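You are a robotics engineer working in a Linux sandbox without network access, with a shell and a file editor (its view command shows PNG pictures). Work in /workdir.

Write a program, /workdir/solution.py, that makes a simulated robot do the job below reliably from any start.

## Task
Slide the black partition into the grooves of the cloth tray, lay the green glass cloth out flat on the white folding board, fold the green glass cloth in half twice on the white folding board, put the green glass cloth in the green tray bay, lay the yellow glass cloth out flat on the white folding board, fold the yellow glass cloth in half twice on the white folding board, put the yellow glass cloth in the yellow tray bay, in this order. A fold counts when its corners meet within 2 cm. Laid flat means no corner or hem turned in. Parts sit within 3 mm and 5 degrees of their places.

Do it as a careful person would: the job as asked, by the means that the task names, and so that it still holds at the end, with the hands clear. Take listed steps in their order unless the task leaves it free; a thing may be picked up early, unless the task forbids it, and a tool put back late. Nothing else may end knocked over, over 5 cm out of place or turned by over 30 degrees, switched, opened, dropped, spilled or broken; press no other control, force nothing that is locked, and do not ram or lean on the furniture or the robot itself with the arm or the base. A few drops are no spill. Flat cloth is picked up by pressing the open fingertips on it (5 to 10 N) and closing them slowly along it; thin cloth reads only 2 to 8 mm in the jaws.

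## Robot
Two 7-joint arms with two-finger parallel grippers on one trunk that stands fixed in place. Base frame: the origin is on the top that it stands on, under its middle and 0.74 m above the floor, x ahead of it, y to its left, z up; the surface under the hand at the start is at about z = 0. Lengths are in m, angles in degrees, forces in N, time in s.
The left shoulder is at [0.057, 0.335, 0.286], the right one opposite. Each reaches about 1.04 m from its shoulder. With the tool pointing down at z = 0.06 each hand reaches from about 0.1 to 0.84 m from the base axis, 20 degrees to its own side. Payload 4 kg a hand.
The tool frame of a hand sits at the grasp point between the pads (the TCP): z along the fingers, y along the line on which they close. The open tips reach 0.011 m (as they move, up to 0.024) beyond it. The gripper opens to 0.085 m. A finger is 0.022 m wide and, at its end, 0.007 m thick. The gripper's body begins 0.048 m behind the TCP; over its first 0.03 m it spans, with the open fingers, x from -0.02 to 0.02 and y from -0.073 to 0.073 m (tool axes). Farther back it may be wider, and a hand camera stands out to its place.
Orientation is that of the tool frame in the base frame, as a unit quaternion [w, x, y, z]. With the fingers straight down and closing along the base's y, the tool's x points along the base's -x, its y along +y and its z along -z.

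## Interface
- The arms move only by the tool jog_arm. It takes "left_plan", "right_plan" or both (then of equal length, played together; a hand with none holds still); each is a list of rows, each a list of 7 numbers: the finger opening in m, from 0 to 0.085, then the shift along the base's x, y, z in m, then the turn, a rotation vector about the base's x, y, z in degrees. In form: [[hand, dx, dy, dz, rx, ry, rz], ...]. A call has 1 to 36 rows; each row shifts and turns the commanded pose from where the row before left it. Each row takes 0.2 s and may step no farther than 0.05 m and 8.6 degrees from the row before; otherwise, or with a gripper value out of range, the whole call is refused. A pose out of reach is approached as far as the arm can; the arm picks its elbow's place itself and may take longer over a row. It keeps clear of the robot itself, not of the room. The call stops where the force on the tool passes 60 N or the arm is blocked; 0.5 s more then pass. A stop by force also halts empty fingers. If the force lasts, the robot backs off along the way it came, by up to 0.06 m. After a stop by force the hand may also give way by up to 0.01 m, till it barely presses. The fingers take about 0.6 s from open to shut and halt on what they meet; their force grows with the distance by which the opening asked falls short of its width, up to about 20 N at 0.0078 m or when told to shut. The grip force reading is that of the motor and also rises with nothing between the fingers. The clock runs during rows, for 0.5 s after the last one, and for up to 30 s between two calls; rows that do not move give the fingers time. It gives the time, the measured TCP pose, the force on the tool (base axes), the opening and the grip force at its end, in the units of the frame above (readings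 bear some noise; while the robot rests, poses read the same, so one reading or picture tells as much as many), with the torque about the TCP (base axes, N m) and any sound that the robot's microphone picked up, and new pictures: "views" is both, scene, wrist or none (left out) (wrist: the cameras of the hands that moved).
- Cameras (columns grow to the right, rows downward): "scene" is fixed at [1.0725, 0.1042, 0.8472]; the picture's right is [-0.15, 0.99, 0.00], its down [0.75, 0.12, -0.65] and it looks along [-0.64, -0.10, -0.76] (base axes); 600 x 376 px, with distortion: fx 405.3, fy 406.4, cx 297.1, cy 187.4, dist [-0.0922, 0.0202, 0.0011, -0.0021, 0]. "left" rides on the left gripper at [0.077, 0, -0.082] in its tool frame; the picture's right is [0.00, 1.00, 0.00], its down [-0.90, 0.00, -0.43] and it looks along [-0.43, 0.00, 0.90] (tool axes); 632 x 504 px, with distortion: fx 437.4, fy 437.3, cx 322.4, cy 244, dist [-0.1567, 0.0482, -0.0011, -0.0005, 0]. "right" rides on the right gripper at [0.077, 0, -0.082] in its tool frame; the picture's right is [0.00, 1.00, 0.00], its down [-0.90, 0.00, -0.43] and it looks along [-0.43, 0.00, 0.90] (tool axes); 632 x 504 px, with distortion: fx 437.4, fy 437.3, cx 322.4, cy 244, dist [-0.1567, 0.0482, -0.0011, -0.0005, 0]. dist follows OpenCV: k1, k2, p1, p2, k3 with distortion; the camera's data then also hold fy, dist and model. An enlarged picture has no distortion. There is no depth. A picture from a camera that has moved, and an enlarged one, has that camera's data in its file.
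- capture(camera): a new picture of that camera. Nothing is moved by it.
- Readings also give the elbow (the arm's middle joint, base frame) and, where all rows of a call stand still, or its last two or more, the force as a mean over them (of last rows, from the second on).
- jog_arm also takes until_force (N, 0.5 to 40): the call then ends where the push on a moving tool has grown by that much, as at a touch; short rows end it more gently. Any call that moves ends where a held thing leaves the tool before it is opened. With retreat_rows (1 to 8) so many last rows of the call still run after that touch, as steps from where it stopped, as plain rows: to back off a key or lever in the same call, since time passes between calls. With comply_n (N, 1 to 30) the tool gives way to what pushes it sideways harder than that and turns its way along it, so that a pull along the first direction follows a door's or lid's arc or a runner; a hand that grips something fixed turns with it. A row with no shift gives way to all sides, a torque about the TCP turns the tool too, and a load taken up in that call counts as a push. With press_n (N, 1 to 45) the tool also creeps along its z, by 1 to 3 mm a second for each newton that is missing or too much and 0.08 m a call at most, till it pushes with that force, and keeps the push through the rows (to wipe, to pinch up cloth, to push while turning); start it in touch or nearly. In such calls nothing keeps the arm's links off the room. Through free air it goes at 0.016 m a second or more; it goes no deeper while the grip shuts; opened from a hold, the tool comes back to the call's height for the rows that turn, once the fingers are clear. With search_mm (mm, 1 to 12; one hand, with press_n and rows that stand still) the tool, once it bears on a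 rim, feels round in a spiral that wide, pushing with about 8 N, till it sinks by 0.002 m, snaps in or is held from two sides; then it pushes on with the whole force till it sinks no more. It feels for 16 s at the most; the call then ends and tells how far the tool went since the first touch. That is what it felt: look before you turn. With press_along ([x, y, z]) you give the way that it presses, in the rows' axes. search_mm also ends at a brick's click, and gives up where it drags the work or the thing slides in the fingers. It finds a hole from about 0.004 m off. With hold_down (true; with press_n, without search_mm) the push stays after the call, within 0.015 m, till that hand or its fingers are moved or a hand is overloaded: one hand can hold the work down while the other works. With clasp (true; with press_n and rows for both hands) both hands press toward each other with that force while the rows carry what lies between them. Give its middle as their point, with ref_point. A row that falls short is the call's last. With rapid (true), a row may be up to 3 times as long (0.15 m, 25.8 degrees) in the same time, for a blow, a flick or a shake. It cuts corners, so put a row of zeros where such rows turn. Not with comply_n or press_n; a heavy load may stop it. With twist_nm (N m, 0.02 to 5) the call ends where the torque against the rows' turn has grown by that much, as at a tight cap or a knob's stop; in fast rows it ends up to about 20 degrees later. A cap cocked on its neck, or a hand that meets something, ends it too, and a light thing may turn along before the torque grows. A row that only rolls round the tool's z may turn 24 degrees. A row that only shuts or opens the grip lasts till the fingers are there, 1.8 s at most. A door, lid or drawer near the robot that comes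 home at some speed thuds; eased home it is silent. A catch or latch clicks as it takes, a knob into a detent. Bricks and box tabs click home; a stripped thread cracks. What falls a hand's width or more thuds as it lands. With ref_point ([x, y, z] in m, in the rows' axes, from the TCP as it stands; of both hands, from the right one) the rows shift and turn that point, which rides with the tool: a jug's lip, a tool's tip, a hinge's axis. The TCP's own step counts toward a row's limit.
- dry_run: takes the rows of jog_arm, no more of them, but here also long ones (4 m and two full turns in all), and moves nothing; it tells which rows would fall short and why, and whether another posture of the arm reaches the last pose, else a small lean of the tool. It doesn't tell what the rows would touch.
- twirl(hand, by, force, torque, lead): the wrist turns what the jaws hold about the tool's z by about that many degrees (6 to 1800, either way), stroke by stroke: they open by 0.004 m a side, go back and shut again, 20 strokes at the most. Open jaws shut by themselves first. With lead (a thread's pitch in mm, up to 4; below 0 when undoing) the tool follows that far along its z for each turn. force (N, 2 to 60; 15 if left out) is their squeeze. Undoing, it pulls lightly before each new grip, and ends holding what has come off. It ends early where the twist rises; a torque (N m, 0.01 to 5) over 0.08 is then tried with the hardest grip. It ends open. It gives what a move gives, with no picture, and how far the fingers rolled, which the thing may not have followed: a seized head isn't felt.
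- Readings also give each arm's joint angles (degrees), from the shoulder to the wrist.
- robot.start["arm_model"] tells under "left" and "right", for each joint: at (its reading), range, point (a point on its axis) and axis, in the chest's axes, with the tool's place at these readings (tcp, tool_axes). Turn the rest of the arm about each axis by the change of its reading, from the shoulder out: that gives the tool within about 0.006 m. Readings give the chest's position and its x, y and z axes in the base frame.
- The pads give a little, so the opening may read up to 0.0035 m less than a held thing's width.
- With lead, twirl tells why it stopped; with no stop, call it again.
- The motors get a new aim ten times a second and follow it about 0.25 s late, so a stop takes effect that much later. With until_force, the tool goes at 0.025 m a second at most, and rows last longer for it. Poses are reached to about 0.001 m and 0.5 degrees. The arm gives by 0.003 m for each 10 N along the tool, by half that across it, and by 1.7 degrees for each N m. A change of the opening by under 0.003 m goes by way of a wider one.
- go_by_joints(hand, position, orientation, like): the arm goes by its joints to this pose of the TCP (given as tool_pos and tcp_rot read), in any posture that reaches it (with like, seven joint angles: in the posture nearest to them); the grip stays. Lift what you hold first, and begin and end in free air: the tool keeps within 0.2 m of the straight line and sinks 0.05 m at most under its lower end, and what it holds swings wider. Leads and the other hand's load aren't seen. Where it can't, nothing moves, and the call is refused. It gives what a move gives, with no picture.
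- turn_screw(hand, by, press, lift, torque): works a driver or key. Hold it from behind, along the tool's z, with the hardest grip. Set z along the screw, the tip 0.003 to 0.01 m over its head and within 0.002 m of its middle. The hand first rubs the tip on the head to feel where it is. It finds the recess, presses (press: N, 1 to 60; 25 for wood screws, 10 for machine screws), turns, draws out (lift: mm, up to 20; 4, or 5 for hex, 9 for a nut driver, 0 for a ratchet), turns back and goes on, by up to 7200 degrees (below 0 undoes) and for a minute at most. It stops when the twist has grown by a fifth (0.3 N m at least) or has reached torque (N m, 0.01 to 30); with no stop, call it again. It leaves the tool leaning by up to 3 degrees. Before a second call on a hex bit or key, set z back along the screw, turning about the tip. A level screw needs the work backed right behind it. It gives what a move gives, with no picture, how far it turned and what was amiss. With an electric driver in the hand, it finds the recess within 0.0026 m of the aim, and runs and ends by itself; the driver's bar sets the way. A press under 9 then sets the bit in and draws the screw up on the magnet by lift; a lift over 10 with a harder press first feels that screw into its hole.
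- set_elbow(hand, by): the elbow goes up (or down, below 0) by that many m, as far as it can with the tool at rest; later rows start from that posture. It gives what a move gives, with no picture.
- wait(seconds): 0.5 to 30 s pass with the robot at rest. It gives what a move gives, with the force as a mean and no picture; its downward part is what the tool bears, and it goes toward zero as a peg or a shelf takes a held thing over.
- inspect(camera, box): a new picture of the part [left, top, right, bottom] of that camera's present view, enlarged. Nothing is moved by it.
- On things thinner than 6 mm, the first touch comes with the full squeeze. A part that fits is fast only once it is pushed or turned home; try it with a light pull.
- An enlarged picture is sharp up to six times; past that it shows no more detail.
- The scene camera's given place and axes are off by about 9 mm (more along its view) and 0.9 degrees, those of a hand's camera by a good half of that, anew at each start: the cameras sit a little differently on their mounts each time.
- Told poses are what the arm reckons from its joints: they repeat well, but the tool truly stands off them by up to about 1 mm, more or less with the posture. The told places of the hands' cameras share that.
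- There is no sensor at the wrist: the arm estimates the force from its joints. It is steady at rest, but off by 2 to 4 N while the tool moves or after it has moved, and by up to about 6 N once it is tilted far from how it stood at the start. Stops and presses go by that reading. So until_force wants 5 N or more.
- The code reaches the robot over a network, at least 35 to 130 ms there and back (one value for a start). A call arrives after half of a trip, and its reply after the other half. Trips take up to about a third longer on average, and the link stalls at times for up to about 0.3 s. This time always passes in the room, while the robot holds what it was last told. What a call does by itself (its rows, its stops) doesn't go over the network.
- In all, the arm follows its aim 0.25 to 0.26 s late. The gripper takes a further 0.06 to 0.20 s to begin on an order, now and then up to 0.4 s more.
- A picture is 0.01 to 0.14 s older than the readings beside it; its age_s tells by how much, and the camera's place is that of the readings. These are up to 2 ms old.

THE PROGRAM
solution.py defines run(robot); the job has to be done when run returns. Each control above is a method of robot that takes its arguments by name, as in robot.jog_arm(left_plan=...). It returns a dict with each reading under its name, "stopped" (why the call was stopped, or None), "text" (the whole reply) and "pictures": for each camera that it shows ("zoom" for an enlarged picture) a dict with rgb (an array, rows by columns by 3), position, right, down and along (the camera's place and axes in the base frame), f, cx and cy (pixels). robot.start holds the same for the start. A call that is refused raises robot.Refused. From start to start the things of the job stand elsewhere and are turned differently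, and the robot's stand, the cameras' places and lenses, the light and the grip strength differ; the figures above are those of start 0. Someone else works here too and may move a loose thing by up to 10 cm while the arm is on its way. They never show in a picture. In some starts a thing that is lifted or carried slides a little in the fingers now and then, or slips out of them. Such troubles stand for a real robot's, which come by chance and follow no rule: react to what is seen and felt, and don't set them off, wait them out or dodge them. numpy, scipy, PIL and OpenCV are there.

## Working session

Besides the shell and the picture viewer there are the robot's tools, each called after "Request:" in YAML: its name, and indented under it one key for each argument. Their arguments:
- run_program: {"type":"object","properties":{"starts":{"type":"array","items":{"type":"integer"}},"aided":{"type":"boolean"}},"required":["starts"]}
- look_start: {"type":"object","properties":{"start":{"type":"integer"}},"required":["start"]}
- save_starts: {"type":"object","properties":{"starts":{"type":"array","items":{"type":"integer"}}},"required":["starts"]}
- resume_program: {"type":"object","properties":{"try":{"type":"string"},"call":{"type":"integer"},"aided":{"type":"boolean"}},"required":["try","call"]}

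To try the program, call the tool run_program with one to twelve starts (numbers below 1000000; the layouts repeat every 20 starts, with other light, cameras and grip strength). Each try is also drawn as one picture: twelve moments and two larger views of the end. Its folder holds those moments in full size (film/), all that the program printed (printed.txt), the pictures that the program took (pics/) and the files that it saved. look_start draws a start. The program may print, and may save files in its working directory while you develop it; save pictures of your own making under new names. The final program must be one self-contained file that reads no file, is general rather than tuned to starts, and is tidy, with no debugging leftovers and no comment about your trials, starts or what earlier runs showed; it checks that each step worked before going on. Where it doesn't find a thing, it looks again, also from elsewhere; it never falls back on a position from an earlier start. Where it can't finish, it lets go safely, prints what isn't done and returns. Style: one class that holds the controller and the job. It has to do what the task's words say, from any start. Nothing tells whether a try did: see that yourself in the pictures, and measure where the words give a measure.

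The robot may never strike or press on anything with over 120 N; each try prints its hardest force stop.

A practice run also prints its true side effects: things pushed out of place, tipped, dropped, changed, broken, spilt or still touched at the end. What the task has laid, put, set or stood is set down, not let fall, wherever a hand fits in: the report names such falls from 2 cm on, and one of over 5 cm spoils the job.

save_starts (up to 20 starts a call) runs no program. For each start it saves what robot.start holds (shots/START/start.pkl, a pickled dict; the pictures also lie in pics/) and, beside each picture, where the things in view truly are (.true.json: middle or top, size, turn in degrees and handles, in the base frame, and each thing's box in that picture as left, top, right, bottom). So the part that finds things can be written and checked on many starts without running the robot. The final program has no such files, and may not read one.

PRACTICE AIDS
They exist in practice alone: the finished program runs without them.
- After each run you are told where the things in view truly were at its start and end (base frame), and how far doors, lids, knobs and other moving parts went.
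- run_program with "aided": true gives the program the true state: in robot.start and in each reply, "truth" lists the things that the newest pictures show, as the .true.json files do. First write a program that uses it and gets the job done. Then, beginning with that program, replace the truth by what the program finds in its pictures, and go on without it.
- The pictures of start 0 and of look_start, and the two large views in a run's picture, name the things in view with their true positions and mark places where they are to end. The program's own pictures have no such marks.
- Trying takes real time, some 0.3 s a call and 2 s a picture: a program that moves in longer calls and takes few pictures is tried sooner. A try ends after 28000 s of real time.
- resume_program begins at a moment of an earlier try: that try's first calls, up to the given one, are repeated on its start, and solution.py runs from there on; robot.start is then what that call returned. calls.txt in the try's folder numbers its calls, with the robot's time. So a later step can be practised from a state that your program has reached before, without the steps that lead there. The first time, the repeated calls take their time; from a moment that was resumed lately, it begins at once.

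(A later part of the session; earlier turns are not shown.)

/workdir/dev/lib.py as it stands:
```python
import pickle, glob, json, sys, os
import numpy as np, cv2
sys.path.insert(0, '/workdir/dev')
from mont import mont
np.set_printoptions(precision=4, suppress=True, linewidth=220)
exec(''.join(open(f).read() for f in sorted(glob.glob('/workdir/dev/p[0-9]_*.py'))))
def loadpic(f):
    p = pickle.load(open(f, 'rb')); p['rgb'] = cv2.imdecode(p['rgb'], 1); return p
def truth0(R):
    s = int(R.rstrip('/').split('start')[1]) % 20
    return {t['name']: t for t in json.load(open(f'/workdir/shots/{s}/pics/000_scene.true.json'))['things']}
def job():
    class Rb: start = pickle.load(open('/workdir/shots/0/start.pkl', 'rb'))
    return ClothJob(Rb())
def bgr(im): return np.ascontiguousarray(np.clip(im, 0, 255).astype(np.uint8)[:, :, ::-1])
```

```bash
cd /workdir/dev; cat hooks.py misses.py build.sh rb.sh; ls; cat p4_clothsee.py
```

```text
import time, pickle, traceback
np.set_printoptions(precision=4, suppress=True, linewidth=220)
class Cap(BaseException): pass
class Dev(ClothJob):
    cap = 400; colour = 'green'
    def __init__(s, robot):
        outer = s
        class R:
            def __getattr__(_, n):
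                v = getattr(robot, n)
                if not callable(v) or n == 'Refused': return v
                def call(**kw):
                    r = v(**kw)
                    if r.get('truth'): outer.truth = r['truth']; outer.known.update({t['name']: t for t in r['truth']})
                    if n in ('go_by_joints', 'set_elbow'): outer.log('STRAIGHTEN', n[:3], kw['hand'][0]); outer.log('joints', np.int32(outer.now[kw['hand'] + '_joint angles']), '->', np.int32(r[kw['hand'] + '_joint angles']), r['clock'])
                    return r
                return call
        s.known = {t['name']: t for t in robot.start.get('truth') or []}
        super().__init__(R()); s.t0 = time.time(); s.f = open('log.txt', 'w'); s.npic = 0; s.truth = robot.start.get('truth')
    def log(s, *a): print('[%.0f t=%.1f]' % (time.time() - s.t0, s.now['clock']), *a, file=s.f, flush=True)
    def say(s, *a): s.log('SAY', *a)
    def jog(s, plans, **kw):
        if s.now['clock'] > s.cap and not any(s.load.values()): raise Cap()
        ok = super().jog(plans, **kw)
        extra = [l for l in s.now['text'].split('\n') if not l.startswith(('left_', 'right_', 'clock', 'chest', 'left joints', 'right joints', 'stops so far'))]
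        if extra: s.log('NOTE', extra)
        s.log('  jog', len(next(iter(plans.values()))), {k: v for k, v in kw.items()}, *[(h[0], np.round(s.where(h), 3).tolist(), 'F', s.now[h + '_ft_force'], 'o', s.now[h + '_opening'], 'T', s.now[h + '_torque'], 'j', np.int32(s.now[h + '_joint angles']).tolist(), 'el', np.round(s.now[h + '_elbow'], 2).tolist()) for h in plans])
        return ok
    def keep(s, pic):
        s.npic += 1; s.log('  pic', s.npic, pic['camera'])
        pickle.dump(dict(pic, rgb=cv2.imencode('.png', pic['rgb'])[1], truth=s.truth, poses={h: s.where(h) for h in HANDS}, grip=dict(s.grip), clock=s.now['clock'], board=s.board, tray=s.tray, stand=s.stand), open('p%03d.pkl' % s.npic, 'wb'))
        return pic
    def picture(s, camera): return s.keep(super().picture(camera))
    def close_up(s, *a): return s.keep(super().close_up(*a))
    def thing(s, name): return next((x for n, x in s.known.items() if n.startswith(name)), {})
    def cloth(s, colour): return np.array(s.thing(colour + ' glass').get('own_corners', np.zeros((4, 3))))
    def index(s):
        G = np.array([[0.607, -0.248, 0.311], [0.609, -0.178, 0.338], [0.601, -0.212, 0.342], [0.593, -0.241, 0.347], [0.584, -0.223, 0.319], [0.482, -0.175, 0.215], [0.576, -0.194, 0.321], [0.607, -0.227, 0.359], [0.581, -0.248, 0.372], [0.536, -0.244, 0.285], [0.563, -0.243, 0.297], [0.604, -0.205, 0.33], [0.614, -0.227, 0.35], [0.617, -0.251, 0.359], [0.588, -0.19, 0.328], [0.563, -0.236, 0.372], [0.497, -0.204, 0.239], [0.48, -0.259, 0.272], [0.604, -0.222, 0.323], [0.546, -0.236, 0.279]])
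        return int(np.argmin(np.linalg.norm(G[:, :2] - s.thing('green glass')['centre'][:2], axis=1)))
    def tag(s, name): s.log('TAG', name, s.npic)
    def note(s, name): s.close_up(s.board, (0.6, 0.7)); s.tag(name)
    def fit(s, model, guess, spread, spans):
        x, share = ClothJob.fit(model, guess, spread, spans); s.log('fit', x, round(share, 2)); return x, share
    def calibrate(s):
        ok = super().calibrate()
        if s.known and s.board is not None: s.say('calib', ok, 'board', np.round((s.board[:2] - s.thing('white')['top'][:2]) * 1000, 1), 'tray', np.round((s.tray[:2] - s.thing('cloth tray')['centre'][:2]) * 1000, 1), 'edge', s.edge and round(s.edge, 3), 'overseen', s.overseen)
        return ok
    def find_partition(s):
        p = super().find_partition(); s.say('plate', p.frame, 'standing' if p.standing else 'tilt %.0f' % p.tilt, round(p.share, 2), s.thing('partition').get('centre')); return p
    def fit_partition(s):
        ok = super().fit_partition(); s.say('partition', ok, s.thing('partition').get('centre')); return ok
    def slide_in(s, shift):
        ok = super().slide_in(shift); s.say('slid', ok, s.now['left_opening']); return ok
    def sight(s, pic, colour, centre):
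        s.tag('look'); s.last_seen = seen = super().sight(pic, colour, centre); return seen
    def agreement(s, hand, place, seen):
        a = super().agreement(hand, place, seen); s.log('agreement', hand, round(a, 2)); s.tag('hover')
        if a < 0.6: s.say('low agreement', round(a, 2))
        return a
    def pinch(s, spots, seen, **a):
        ok = super().pinch(spots, seen, **a); s.say('pinch' if ok else 'MISS', *['%s%.1f' % (h[0], 1000 * s.now[h + '_opening']) for h in spots]); return ok
    trace = False
    def press(s, drifts, *a, **k):
        super().press(drifts, *a, **k)
        if s.trace: s.probe('pressed', ['left'])
    def slip_off(s, hands): s.probe('laid', hands if s.stepwise else []); return super().slip_off(hands)
    def carry(s, stations, **k):
        if not s.storing: return super().carry(stations, **k)
        ok = True
        for n, st in enumerate(stations): ok = super().carry([st], **k); s.probe('store', list(st) if len(st) == 2 and n > 2 else [])
        return ok
    storing = False; stepwise = False
    def lay_in_bay(s, colour):
        s.say('clamped %.1f' % (1000 * s.now['left_opening'])); s.probe('store', ['left']); s.gaps('clamp'); s.storing = s.stepwise; ok = super().lay_in_bay(colour); s.storing = False; s.say('lay_in_bay', ok); return ok
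    def off_walls(s, colour):
        r = super().off_walls(colour); s.tag('hung'); s.probe('bay'); s.gaps('bay'); s.say('walls', r); return r
    def closely(s, place, name):
        try:
            pic = s.view('left', place - 0.02 * s.way(s.board[2]), 0.22, 180, 10); s.tag('whole' + name)
            s.close_up((*place, s.board[2]), (0.11, 0.11), pic); s.tag('zoom' + name)
        except Exception as e: s.say('HOOK', repr(e))
    def open_out(s, holder, seen, tail, least):
        s.say('tail d%.0f m%.2f a%.0f' % (1000 * np.linalg.norm(tail.tip - s.tips(holder)[:2]), tail.merit, tail.angle), (tail.lengths * 1000).astype(int)); return super().open_out(holder, seen, tail, least)
    def can_join(s, holder, spot):
        r = super().can_join(holder, spot); s.say('join' if r else 'NOJOIN', np.int32(1000 * s.within(s.board, spot.place))); return r
    def lay_with_neighbour(s, holder, seen, single):
        if single: s.say('apex?', [(int(1000 * np.linalg.norm(c.tip - s.tips(holder)[:2])), round(c.merit, 1)) for c in seen.corners if c.merit > 0.1])
        return super().lay_with_neighbour(holder, seen, single)
    def hem_odds(s, seen, a, b):
        r = super().hem_odds(seen, a, b)
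        if r > 0.02: s.log('odds', np.int32(1000 * s.within(s.board, a.tip)), np.int32(1000 * s.within(s.board, b.tip)), round(r, 2))
        return r
    def lay_by_corners(s, sense): s.say('lay', sense); return super().lay_by_corners(sense)
    def drag(s, seen, sense): s.say('drag', sense); return super().drag(seen, sense)
    def find_cloth(s, colour, *a):
        s.colour = colour; seen = super().find_cloth(colour, *a); t = s.thing(colour + ' glass'); out = ['%s %.2f/%s' % (colour[0], seen.cover, t.get('lies_open'))]
        if seen.cover > 0.8:
            tips, short, sides = s.square(seen); out += [np.round(sides * 1000).astype(int), np.round(short * 1000).astype(int), np.round(s.sharpness(seen), 1)]
            if t: out += ['in', [int(1000 * cv2.pointPolygonTest(seen.ring.astype(np.float32), tuple(map(float, q)), True)) for q in (min(s.cloth(colour)[:, :2], key=lambda q: np.linalg.norm(q - tip)) for tip in tips)]]
        s.say(*out); return seen
    def gaps(s, name, seen=None):
        c = s.cloth(s.colour); d = np.linalg.norm(c[:, None] - c[None], axis=2); ext = np.round(np.sort(cv2.minAreaRect(seen.ring.astype(np.float32))[1]) * 1000).astype(int) if seen else ''
        if name == 'fold1':
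            k = 1 + int(np.argmin(d[0, 1:])); r = [i for i in range(1, 4) if i != k]
            pairs = [sorted(p, key=lambda i: c[i, 2]) for p in ((0, k), r)]
            s.say(name, ext, [np.round((c[b] - c[a]) * 1000).astype(int).tolist() for a, b in pairs])
        else:
            c = c[np.argsort(c[:, 2])]; s.say(name, ext, 'max %.0f' % (d.max() * 1000), np.round((c - c.mean(0)) * 1000).astype(int).tolist())
    def store(s, seen): s.closely(s.square(seen)[0][2] - 0.015 * s.way(135), 'fold2'); return super().store(seen)
    clamping = False
    def move(s, routes, **k):
        ok = super().move(routes, **k)
        if s.clamping and k.get('step') in (0.008,): s.probe('store', list(routes))
        return ok
    def move_upper_finger(s, places, *a):
        if s.laying: s.say('F', [np.round(s.force(h)).astype(int).tolist() for h in places]); s.probe('laid', list(places) if s.stepwise else [])
        super().move_upper_finger(places, *a)
        if s.stepwise: s.probe('store', list(places))
    def clamp(s, hands, seen, layers):
        s.probe('store'); t = s.within(s.board, s.points(seen)); s.say('tips', np.round(1000 * t).astype(int).tolist())
        s.clamping = s.stepwise; ok = super().clamp(hands, seen, layers); s.clamping = False
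        s.say('clamp%d' % layers if ok else 'NOCLAMP%d' % layers, *['%s%.1f F%s x%.0f' % (h[0], 1000 * s.now[h + '_opening'], np.round(s.force(h)).astype(int).tolist(), s.where(h)[4]) for h in hands]); s.probe('store'); return ok
    def lay_over(s, seen, lengths):
        s.say('lengths', np.round(1000 * lengths)); s.laying = True; ok = super().lay_over(seen, lengths); s.laying = False; s.probe('released'); return ok
    laying = False
    def hang_out(s, *a):
        r = super().hang_out(*a)
        if r is None: s.say('NOHANG')
        return r
    def ridge_corners(s, hand, *a):
        r = super().ridge_corners(hand, *a); s.tag('ridge'); s.say('mis', hand[0], np.round((r[0] - r[1]) * 1000, 1), 'span %.0f' % (1000 * r[:, 0].sum())); return r
    def square_up(s, seen):
        s.colour = seen.colour; s.probe('flat'); t = s.points(seen); s.say('diag %.1f' % (1000 * (np.linalg.norm(t[1] - t[3]) - np.linalg.norm(t[0] - t[2])))); return super().square_up(seen)
    def fold_once(s, seen):
        r = super().fold_once(seen); s.say('FOLD1', r is not None)
        if r is not None: s.gaps('fold1', r)
        return r
    def fold_twice(s, seen):
        r = super().fold_twice(seen); s.gaps('fold2', s.last_seen); s.say('FOLD2', r is not None); return r
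def guarded(s, body):
    try: body(s); s.say('END')
    except Cap: s.say('CAP')
    except Exception as e: s.say('ERROR', repr(e)); s.log(traceback.format_exc())
def probe(s, name, cams=(), size=(0.5, 0.5)):
    if not s.known: return
    s.close_up((*s.at(s.board, 0.03, 0.15 * (name == 'bay' or name in ('laid', 'store') and s.tips('left')[1] > s.board[1] + 0.1 and bool(s.load['left']) and not s.load['right'])), s.board[2]), (0.55, 0.55) if name == 'store' else size); s.tag('hung')
    for c in cams: s.picture(c); s.tag('hung')
    c = s.cloth(s.colour); loc = np.c_[s.within(s.board, c), c[:, 2]]
    s.say('P', name, ' '.join('%d:(%.0f %.0f %.0f)' % (k, *(1000 * q)) for k, q in enumerate(loc)), '|', *['%s(%.0f %.0f %.0f)o%.1f' % (h[0], *1000 * s.within(s.board, s.tips(h)), 1000 * s.tips(h)[2], 1000 * s.now[h + '_opening']) for h in HANDS if s.tips(h)[2] < 0.225])
Dev.probe = probe
from lib import *
import re, ast
def parse(l):
    out = {}
    for m in re.finditer(r"\('(l|r)', (\[[^\]]*\]), 'F', (\[[^\]]*\]), 'o', ([\d.\-e]+)", l):
        out[m.group(1)] = (np.array(ast.literal_eval(m.group(2))), np.array(ast.literal_eval(m.group(3))), float(m.group(4)))
    return out
rows = []
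for R in sorted(glob.glob('/workdir/runs/%s_start*' % sys.argv[1])):
    L = [l for l in open(R + '/log.txt')]; board = None
    for k, l in enumerate(L):
        if 'SAY pinch' not in l and 'SAY MISS' not in l: continue
        js = [j for j in range(k) if '  jog' in L[j]][-5:]
        if 'press_n' not in L[js[1]] or any(set(parse(L[j])) != set(parse(L[js[1]])) for j in js): continue
        hov = [int(x.split()[-1]) for x in L[max(0, k - 18):k] if 'TAG hover' in x]
        if not hov: continue
        if board is None: board = loadpic(R + '/p%03d.pkl' % hov[-1])['board']
        P = parse(L[js[1]])
        for n, (h, (pose, F, o)) in enumerate(P.items()):
            d = parse(L[js[0]])[h]; loc = ClothJob.within(board, pose[:2]); edge = (np.abs(loc) - np.array(BOARD[:2]) / 2).max()
            rows.append(dict(run=R.split('/')[-1], t=float(l.split('t=')[1].split(']')[0]), h=h, pose=pose, F=F, F0=d[1], gathered=o, o1=parse(L[js[3]])[h][2], o=parse(L[js[4]])[h][2], edge=edge, lean=np.hypot(*pose[4:]), z0=d[0][2], p0=d[0], two=len(P) == 2,
                             pic=hov[-len(P) + n], w=d[2], loc=loc, force=float(re.search(r"press_n': ([\d.]+)", L[js[1]]).group(1))))
pickle.dump(rows, open('/tmp/pinches%s.pkl' % sys.argv[1], 'wb'))
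rows = [r for r in rows if r['force'] < 8.5]
for r in rows:
    if r['o'] < 0.00155 and len(sys.argv) > 2: print(r['run'][9:], int(r['t']), r['h'], r['two'], np.int32(1000 * r['loc']), 'z %.1f' % (1000 * r['pose'][2]), 'yaw %.0f lean %.0f edge %.3f' % (r['pose'][3], r['lean'], r['edge']), 'F0', r['F0'][2], 'F', r['F'][2], r['gathered'], r['o1'], r['o'], r['pic'])
for h in 'lr':
  for two in (False, True):
    print(h, two, [(name, len(a), sum(x < 0.00155 for x in a)) for name, sel in (('edge', lambda r: abs(r['edge']) < 0.025), ('board', lambda r: r['edge'] <= -0.025), ('table', lambda r: r['edge'] >= 0.025)) for a in [[r['o'] for r in rows if r['h'] == h and r['two'] == two and sel(r)]]])
#!/bin/bash
cd /workdir; cat dev/p[0-9]_*.py dev/hooks.py dev/$1.py > solution.py; python3 -m py_compile solution.py; date
#!/bin/bash
cd /workdir; cat dev/p[0-9]_*.py dev/hooks.py dev/resume_state.py dev/$1.py > solution.py; python3 -m py_compile solution.py; date
base.py
build.sh
cal_test.py
cs.py
ds.py
ds_033_035.pkl
e1.py
e10.py
e11.py
e12.py
e13.py
e14.py
e15.py
e16.py
e17.py
e18.py
e19.py
e2.py
e20.py
e21.py
e22.py
e23.py
e24.py
e25.py
e26.py
e27.py
e28.py
e3.py
e4.py
e5.py
e6.py
e7.py
e8.py
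e9.py
ed.py
feat.pkl
feat.py
fold_view.py
h.py
heaps.py
holdcases.pkl
hooks.py
kin.py
last.sh
lib.py
merit.py
misses.py
mont.py
old033
old046
old048
old050
old052
old054
old057
old058
old059
old_p5.txt
old_p6_035.txt
p0_head.py
p1_motion.py
p2_see.py
p3_part.py
p4_clothsee.py
p5_clothmove.py
p6_flat.py
p7_fold.py
p8_job.py
pick.py
pics_at.py
pinches.py
pl.py
r1.py
r10.py
r11.py
r12.py
r13.py
r2.py
r3.py
r4.py
r5.py
r6.py
r7.py
r8.py
r9.py
rb.sh
resume_state.py
run_final.txt
says.sh
show.sh
sl.sh
sol_e26.py
state.py
t.py
t1.py
t10.py
t11.py
t12.py
t13.py
t14.py
t15.py
t16.py
t2.py
t3.py
t4.py
t5.py
t6.py
t7.py
t8.py
t9.py
tags.py
tags2.py
v.sh
vis.py
    # ---------------------------------------------------------------- seeing a cloth

    def surface(self, xy):
        """Height of the board or the table at this place."""
        return BOARD[2] if np.all(np.abs(self.within(self.board, xy)) < np.array(BOARD[:2]) / 2) else 0.0

    @staticmethod
    def filled(polygon, box, cell, shape):
        """The cells of a map that this polygon covers."""
        return cv2.fillPoly(np.zeros(shape, np.uint8), [np.int32(np.round((np.array(polygon) - [box[0], box[2]])[:, ::-1] / cell))], 1) > 0

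    def cloth_map(self, pic, colour, box, z, cell):
        """Maps of where the picture shows this cloth, and of where it could show it; the tray is left out."""
        image, shown = self.top_view(pic, box, z, cell)
        shown &= ~self.filled(self.rectangle(self.tray, TRAY), box, cell, shown.shape)
        return self.coloured(image, colour) & shown, shown

    def outline(self, pic, colour, z=BOARD[2] + 0.0015):
        """The cloth's outline, counterclockwise with a point every millimetre; None where it is not seen."""
        cell = 0.001
        mask = self.cloth_map(pic, colour, TABLE, z, cell)[0].astype(np.uint8)
        mask = cv2.morphologyEx(mask, cv2.MORPH_OPEN, cv2.getStructuringElement(cv2.MORPH_CROSS, (3, 3)))
        contour = max(cv2.findContours(mask, cv2.RETR_EXTERNAL, cv2.CHAIN_APPROX_NONE)[0], key=cv2.contourArea, default=None)
        if contour is None or cv2.contourArea(contour) * cell ** 2 < 0.003:
            return None
        ring = gaussian_filter1d(contour[:, 0, ::-1] * cell + [TABLE[0], TABLE[2]], 1.0, axis=0, mode="wrap")
        ring = ring if cv2.contourArea(ring.astype(np.float32), True) > 0 else ring[::-1]
        ring = np.vstack([ring, ring[:1]])
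        run = np.append(0, np.cumsum(np.linalg.norm(np.diff(ring, axis=0), axis=1)))
        return np.stack([np.interp(np.arange(0, run[-1], 0.001), run, c) for c in ring.T], 1)

    @staticmethod
    def cross(a, b):
        return a[..., 0] * b[..., 1] - a[..., 1] * b[..., 0]

    @classmethod
    def straight_run(cls, points, slack):
        """How many of these points keep near a straight line."""
        for count in range(12, len(points), 3):
            if np.abs(cls.cross(points[:count] - points[0], cls.unit(points[count] - points[0]))).max() > slack + 0.02 * count / 1000:
                return count - 3
        return len(points)

    @classmethod
    def corners(cls, ring):
        """The outline's corners: tip, the way in, both legs (ways and straight lengths), angle and bluntness."""
        ahead, behind = np.roll(ring, -12, 0) - ring, np.roll(ring, 12, 0) - ring
        angles = np.degrees(np.arctan2(cls.cross(ahead, behind), np.sum(ahead * behind, 1))) % 360
        found = []
        for k in np.flatnonzero((angles < 140) & (angles == minimum_filter1d(angles, 21, mode="wrap"))):
            sides = [ring[(k + sense * np.arange(3, min(320, len(ring) // 2))) % len(ring)] for sense in (1, -1)]
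            lengths = np.array([cls.straight_run(side, 0.0015) for side in sides])
            ends = [side[:min(length, 30)] for side, length in zip(sides, lengths)]
            legs = np.array([cls.unit(end[len(end) // 2:].mean(0) - end[:len(end) // 2].mean(0)) for end in ends])
            if cls.cross(*legs) < 0.2:
                continue
            tip = ends[0].mean(0) + legs[0] * cls.cross(ends[1].mean(0) - ends[0].mean(0), legs[1]) / cls.cross(*legs)
            found.append(SimpleNamespace(tip=tip, inward=cls.unit(legs.sum(0)), legs=legs, lengths=(lengths + 3) / 1000, index=k,
                                         angle=np.degrees(np.arccos(legs[0] @ legs[1])), blunt=np.linalg.norm(ring - tip, axis=1).min()))
        for corner in found:
            corner.merit = (np.exp(-((corner.angle - 88) / 20) ** 2) * np.exp(-(max(corner.blunt - 0.002, 0) / 0.002) ** 2)
                            * np.sqrt(min(corner.lengths.min(), 0.06) / 0.06))
        return sorted(found, key=lambda corner: -corner.merit)

    @classmethod
    def quad(cls, ring):
        """For a four-sided outline: where its sides meet (counterclockwise), and how far the cloth falls short of each place."""
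        box = cv2.boxPoints(cv2.minAreaRect(ring.astype(np.float32)))
        tips = []
        for k in np.sort([np.linalg.norm(ring - corner, axis=1).argmin() for corner in box]):
            sides = [ring[(k + sense * np.arange(18, 60)) % len(ring)] for sense in (1, -1)]
            legs = [cls.unit(side[21:].mean(0) - side[:21].mean(0)) for side in sides]
            tips.append(sides[0].mean(0) + legs[0] * cls.cross(sides[1].mean(0) - sides[0].mean(0), legs[1]) / max(cls.cross(*legs), 0.5))
        return np.array(tips), np.array([np.linalg.norm(ring - tip, axis=1).min() for tip in tips])

    @staticmethod
    def cover(ring):
        """The share of a whole cloth's area that lies within this outline."""
        return cv2.contourArea(ring.astype(np.float32)) / CLOTH ** 2

    def in_view(self, pic, points, margin=0.006):
        """Which of these places the picture shows together with their surroundings."""
        around = np.asarray(points)[:, None] + margin * np.array([[1, 0], [0, 1], [-1, 0], [0, -1]])
        return self.unhidden(pic, self.project(pic, np.concatenate([around, np.full_like(around[..., :1], BOARD[2])], -1))).all(1)

    def relief(self, pic, corner):
        """How unevenly the cloth is lit just inside a corner; a single flat layer is lit evenly."""
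        steps = np.arange(0.005, 0.05, 0.002)
        patch = corner.tip + steps[:, None, None] * corner.legs[0] + steps[:, None] * corner.legs[1]
        green = self.sample(pic, patch, BOARD[2] + 0.0015)[..., 1]
        return cv2.GaussianBlur(np.log(green + 5), (0, 0), 1.2).std()

    def sample(self, pic, places, z):
        """The picture's colours at a grid of level places."""
        pixels = self.project(pic, np.concatenate([places, np.full_like(places[..., :1], z)], -1))
        return cv2.remap(pic["rgb"], pixels, None, cv2.INTER_LINEAR).astype(np.float32)

    def sight(self, pic, colour, centre):
        """What a picture shows of the cloth near this place: its outline, its corners, and whether that is all of it."""
        ring = self.outline(pic, colour, self.surface(centre) + 0.0015)
        if ring is None:
            return None
        corners = [c for c in self.corners(ring) if self.in_view(pic, [c.tip], 0.012)[0]]
        for corner in corners:
            corner.relief = self.relief(pic, corner)
        return SimpleNamespace(colour=colour, ring=ring, centre=(ring.min(0) + ring.max(0)) / 2, cover=self.cover(ring),
                               corners=corners, whole=self.in_view(pic, ring).all())

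    def find_cloth(self, colour, laid=None):
        """Looks at the whole cloth with a hand's camera; laid is the place of the board at which it was left, if known."""
        ring, seen = self.outline(self.picture("scene"), colour) if laid is None else self.at(self.board, *laid)[None], None
        for _ in range(4):
            if ring is None:
                ring = self.search(lambda pic: self.outline(pic, colour), colour + " cloth")
            near = (ring.min(0) + ring.max(0)) / 2
            if seen is None and laid is None and np.abs(self.within(self.board, near)).max() < 0.1:
                near = self.board[:2]
            on_board = self.within(self.board, near)[1] > -BOARD[1] / 2
            hand, height, slant = ("left", 0.5 if laid is None else 0.42, 18) if on_board else ("right", 0.38, 17)
            seen = self.sight(self.view(hand, near, height, SIDE[hand] * 5, slant), colour, near)
            if seen and seen.whole:
                break
            ring = seen.ring if seen else None
        if seen is None:
            raise RuntimeError("the %s cloth was not found" % colour)
        return seen

    def overlook(self, holder, colour):
        """Looks at the cloth that this hand holds on the board: with the scene camera, or else with the other hand's."""
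        if self.overseen:
            self.park()
            pic = self.close_up(self.board, (0.42, 0.46))
        else:
            free = OTHER[holder]
            watch = self.pose((0, 0, 0), SIDE[free] * 90, (0, -SIDE[free] * 42))
            watch[:3] = self.at(self.board, 0.04, SIDE[free] * 0.28, 0.38) - self.attitude(watch).apply(CAMERA)
            self.grip[free] = OPEN
            self.travel({free: watch}, rest=2)
            pic = self.picture(free)
        return self.sight(pic, colour, self.board[:2]) or SimpleNamespace(corners=[])

    def agreement(self, hand, place, seen):
        """The share of the surroundings of this place that the hand's camera shows as they were seen before."""
        box = (place[0] - 0.06, place[0] + 0.06, place[1] - 0.06, place[1] + 0.06)
        mask, shown = self.cloth_map(self.picture(hand), seen.colour, box, self.surface(place) + 0.0015, 0.002)
        expected = self.filled(seen.ring, box, 0.002, mask.shape) & shown
        return (mask & expected).sum() / max((mask | expected).sum(), 1)

    def ridge_corners(self, hand, colour, outward):
        """Where the two corners beside the ridge that this hand holds lie: how far along their hem from it, and how far outward."""
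        frame, pic = np.array([*self.tips(hand)[:2], self.heading(outward)]), self.picture(hand)
        grid = np.stack(np.meshgrid(np.arange(0.05, 0.16, 0.001), np.arange(-0.05, 0.06, 0.001), indexing="ij"), -1)
        corners = []
        for side in (1, -1):
            colours = self.sample(pic, self.at(frame, grid[..., 1:], side * grid[..., :1]), BOARD[2] + 0.003)
            cells = grid[cv2.erode(np.uint8(self.coloured(colours, colour)), np.ones((3, 3))) > 0]
            corners.append(cells[cells.sum(1) > cells.sum(1).max() - 0.01].mean(0) if len(cells) else np.full(2, side * CLOTH))
        return np.array(corners)

    def will_meet(self, hand, colour, outward):
        """Whether the corners beside the held ridge lie alike."""
        return np.linalg.norm(np.subtract(*self.ridge_corners(hand, colour, outward))) < 0.011
```

```bash
cd /workdir/dev; python3 misses.py 054 v; python3 misses.py 048
```

```text
312 202 l True [ 65 -28] z 31.0 yaw 76 lean 1 edge -0.107 F0 0.4 F 9.3 0.0152 0.0008 0.0004 38
312 228 l True [ 99 -43] z 31.0 yaw 68 lean 2 edge -0.073 F0 -0.6 F 7.7 0.0148 0.0 0.0 42
312 412 r True [-92 -93] z 31.0 yaw -227 lean 0 edge -0.081 F0 -1.1 F 9.4 0.0148 0.0008 0.0004 67
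312 439 r True [-133 -105] z 31.0 yaw -234 lean 0 edge -0.040 F0 -0.4 F 9.3 0.0152 0.0004 0.0 72
312 493 r True [-58  53] z 32.0 yaw -119 lean 12 edge -0.114 F0 -2.1 F 9.8 0.0131 0.0 0.0 81
312 514 l True [-66  77] z 31.0 yaw 230 lean 1 edge -0.100 F0 0.2 F 8.6 0.0144 0.0011 0.0011 84
312 539 r True [-82  79] z 33.0 yaw -125 lean 13 edge -0.090 F0 -1.1 F 8.1 0.0144 0.0 0.0 89
312 563 r True [-97  98] z 33.0 yaw -133 lean 13 edge -0.075 F0 -0.5 F 9.6 0.0152 0.0 0.0 93
312 639 r False [-54  20] z 31.0 yaw -106 lean 0 edge -0.119 F0 -0.2 F 8.6 0.0156 0.0 0.0 104
312 660 r True [-90  26] z 32.0 yaw -111 lean 13 edge -0.083 F0 -1.1 F 8.4 0.0152 0.0 0.0 108
312 679 r True [-116   41] z 32.0 yaw -111 lean 12 edge -0.056 F0 0.1 F 8.2 0.0152 0.0008 0.0 112
312 789 r False [-50  85] z 33.0 yaw -188 lean 1 edge -0.092 F0 0.8 F 7.3 0.0156 0.0061 0.0015 122
312 810 r False [-42  74] z 32.0 yaw -163 lean 1 edge -0.103 F0 0.2 F 6.8 0.0152 0.0015 0.0011 125
313 220 l False [ 33 -45] z 68.0 yaw 98 lean 4 edge -0.133 F0 29.4 F 17.1 0.0164 0.0 0.0 42
313 248 l True [ 48 -15] z 32.0 yaw 69 lean 4 edge -0.124 F0 2.3 F 7.1 0.0144 0.0 0.0 45
313 362 l True [-54  84] z 31.0 yaw 214 lean 0 edge -0.093 F0 0.5 F 7.1 0.016 0.0 0.0 59
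313 383 l True [-86 106] z 32.0 yaw 220 lean 12 edge -0.071 F0 -0.1 F 11.1 0.016 0.0 0.0 63
313 433 r True [-33  -7] z 31.0 yaw -87 lean 0 edge -0.140 F0 1.6 F 8.2 0.0164 0.0 0.0 72
314 284 r False [ 13 -22] z 32.0 yaw -196 lean 0 edge -0.156 F0 0.0 F 10.0 0.016 0.0 0.0 68
314 306 r False [18 -7] z 32.0 yaw -195 lean 0 edge -0.155 F0 1.9 F 9.1 0.0151 0.0 0.0 71
314 533 r True [ 81 -95] z 31.0 yaw -123 lean 1 edge -0.083 F0 0.0 F 9.4 0.0155 0.0013 0.0013 105
314 559 l True [-65  74] z 31.0 yaw 224 lean 0 edge -0.103 F0 1.8 F 8.6 0.0151 0.0004 0.0004 108
314 1025 l False [ 11 -53] z 31.0 yaw 104 lean 0 edge -0.125 F0 -0.5 F 9.3 0.016 0.0 0.0 203
315 466 r False [46 12] z 30.0 yaw -246 lean 2 edge -0.127 F0 -0.9 F 8.2 0.014 0.0011 0.0011 57
315 703 l False [-23 -18] z 32.0 yaw 112 lean 0 edge -0.149 F0 3.7 F 8.3 0.0155 0.0025 0.0014 74
316 560 r True [  92 -124] z 31.0 yaw -146 lean 1 edge -0.053 F0 0.7 F 8.8 0.0139 0.0012 0.0012 90
316 579 r True [ 101 -133] z 31.0 yaw -150 lean 1 edge -0.044 F0 -1.1 F 9.5 0.0151 0.0 0.0 94
316 919 l False [-39 -30] z 31.0 yaw 95 lean 0 edge -0.133 F0 -1.6 F 9.7 0.0159 0.0 0.0 160
316 948 r True [-81 -36] z 31.0 yaw -78 lean 1 edge -0.091 F0 0.6 F 9.2 0.0159 0.0012 0.0012 164
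317 868 r True [-93  77] z 32.0 yaw -124 lean 13 edge -0.080 F0 1.1 F 9.6 0.0145 0.0 0.0 156
317 952 r True [-93 101] z 32.0 yaw -136 lean 13 edge -0.077 F0 0.3 F 8.3 0.0137 0.0 0.0 168
317 978 l True [-97 139] z 33.0 yaw 219 lean 10 edge -0.039 F0 1.5 F 7.8 0.0151 0.0 0.0 171
318 193 l True [ 55 -16] z 31.0 yaw 81 lean 2 edge -0.118 F0 0.4 F 9.6 0.0163 0.0 0.0 38
318 213 l True [ 81 -27] z 31.0 yaw 79 lean 2 edge -0.092 F0 1.8 F 7.9 0.0141 0.0 0.0 42
318 238 l True [ 95 -44] z 31.0 yaw 74 lean 3 edge -0.078 F0 1.5 F 8.5 0.0137 0.0 0.0 46
318 480 l True [111  98] z 30.0 yaw 130 lean 0 edge -0.062 F0 1.0 F 8.7 0.0163 0.0 0.0 82
318 526 l True [110  89] z 30.0 yaw 135 lean 1 edge -0.063 F0 1.3 F 7.1 0.016 0.0015 0.0015 95
318 626 r True [ 76 -96] z 31.0 yaw -136 lean 1 edge -0.081 F0 -0.3 F 7.8 0.016 0.0 0.0 120
318 717 r True [ 81 -93] z 31.0 yaw -137 lean 1 edge -0.084 F0 -0.8 F 10.2 0.0133 0.0 0.0 140
318 738 r True [ 121 -126] z 31.0 yaw -130 lean 1 edge -0.051 F0 -0.7 F 8.8 0.016 0.0015 0.0015 145
320 134 l False [ 89 -97] z 32.0 yaw 142 lean 0 edge -0.081 F0 0.3 F 8.9 0.0152 0.0 0.0 33
320 367 r True [ 52 -40] z 31.0 yaw -110 lean 1 edge -0.121 F0 0.0 F 8.1 0.0128 0.0 0.0 53
320 389 l True [ 92 -52] z 31.0 yaw 75 lean 1 edge -0.081 F0 0.8 F 9.0 0.0132 0.0 0.0 56
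320 411 l True [-39  56] z 32.0 yaw 60 lean 2 edge -0.121 F0 3.6 F 2.8 0.014 0.0 0.0 60
320 432 r True [101 -35] z 31.0 yaw -101 lean 3 edge -0.072 F0 0.7 F 9.1 0.0132 0.0 0.0 65
320 456 l True [159 -39] z 31.0 yaw 88 lean 2 edge -0.014 F0 4.4 F 8.8 0.0152 0.0004 0.0004 68
320 599 l True [ 49 -16] z 31.0 yaw 93 lean 1 edge -0.124 F0 0.2 F 11.1 0.0172 0.0 0.0 83
321 542 r True [ 61 -84] z 32.0 yaw -126 lean 4 edge -0.093 F0 0.3 F 8.5 0.0148 0.0 0.0 64
321 840 r True [-50  97] z 32.0 yaw -135 lean 13 edge -0.081 F0 -0.3 F 8.6 0.0144 0.0012 0.0012 130
321 961 r True [-57 -82] z 31.0 yaw -215 lean 2 edge -0.095 F0 0.6 F 7.4 0.0148 0.0012 0.0012 144
321 995 r True [-61 -94] z 31.0 yaw -226 lean 0 edge -0.083 F0 -0.3 F 8.3 0.0128 0.0 0.0 152
322 145 l False [60  8] z 31.0 yaw 218 lean 1 edge -0.113 F0 0.5 F 7.6 0.0161 0.0016 0.0012 33
322 228 l True [ 23 120] z 30.0 yaw 125 lean 0 edge -0.057 F0 0.6 F 8.2 0.0136 0.0012 0.0012 41
322 842 r False [-145 -221] z 26.0 yaw -218 lean 0 edge 0.043 F0 8.3 F 8.1 0.0136 0.0012 0.0012 176
322 868 r False [-139 -209] z 26.0 yaw -229 lean 0 edge 0.031 F0 7.6 F 2.5 0.012 0.0 0.0 179
322 894 r False [-123 -190] z 27.0 yaw -237 lean 0 edge 0.012 F0 6.1 F 9.0 0.0161 0.0032 0.0 182
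322 915 r False [-150 -178] z 31.0 yaw -226 lean 0 edge 0.000 F0 7.5 F 10.4 0.014 0.0 0.0 185
323 574 l True [-122  120] z 31.0 yaw 234 lean 0 edge -0.050 F0 -0.2 F 10.2 0.0161 0.0 0.0 103
l False [('edge', 4, 0), ('board', 80, 6), ('table', 0, 0)]
l True [('edge', 2, 1), ('board', 79, 18), ('table', 0, 0)]
r False [('edge', 5, 2), ('board', 65, 6), ('table', 17, 2)]
r True [('edge', 2, 0), ('board', 79, 23), ('table', 0, 0)]
l False [('edge', 4, 1), ('board', 76, 4), ('table', 1, 0)]
l True [('edge', 1, 1), ('board', 59, 11), ('table', 0, 0)]
r False [('edge', 2, 0), ('board', 50, 4), ('table', 15, 0)]
r True [('edge', 1, 1), ('board', 59, 12), ('table', 0, 0)]
```

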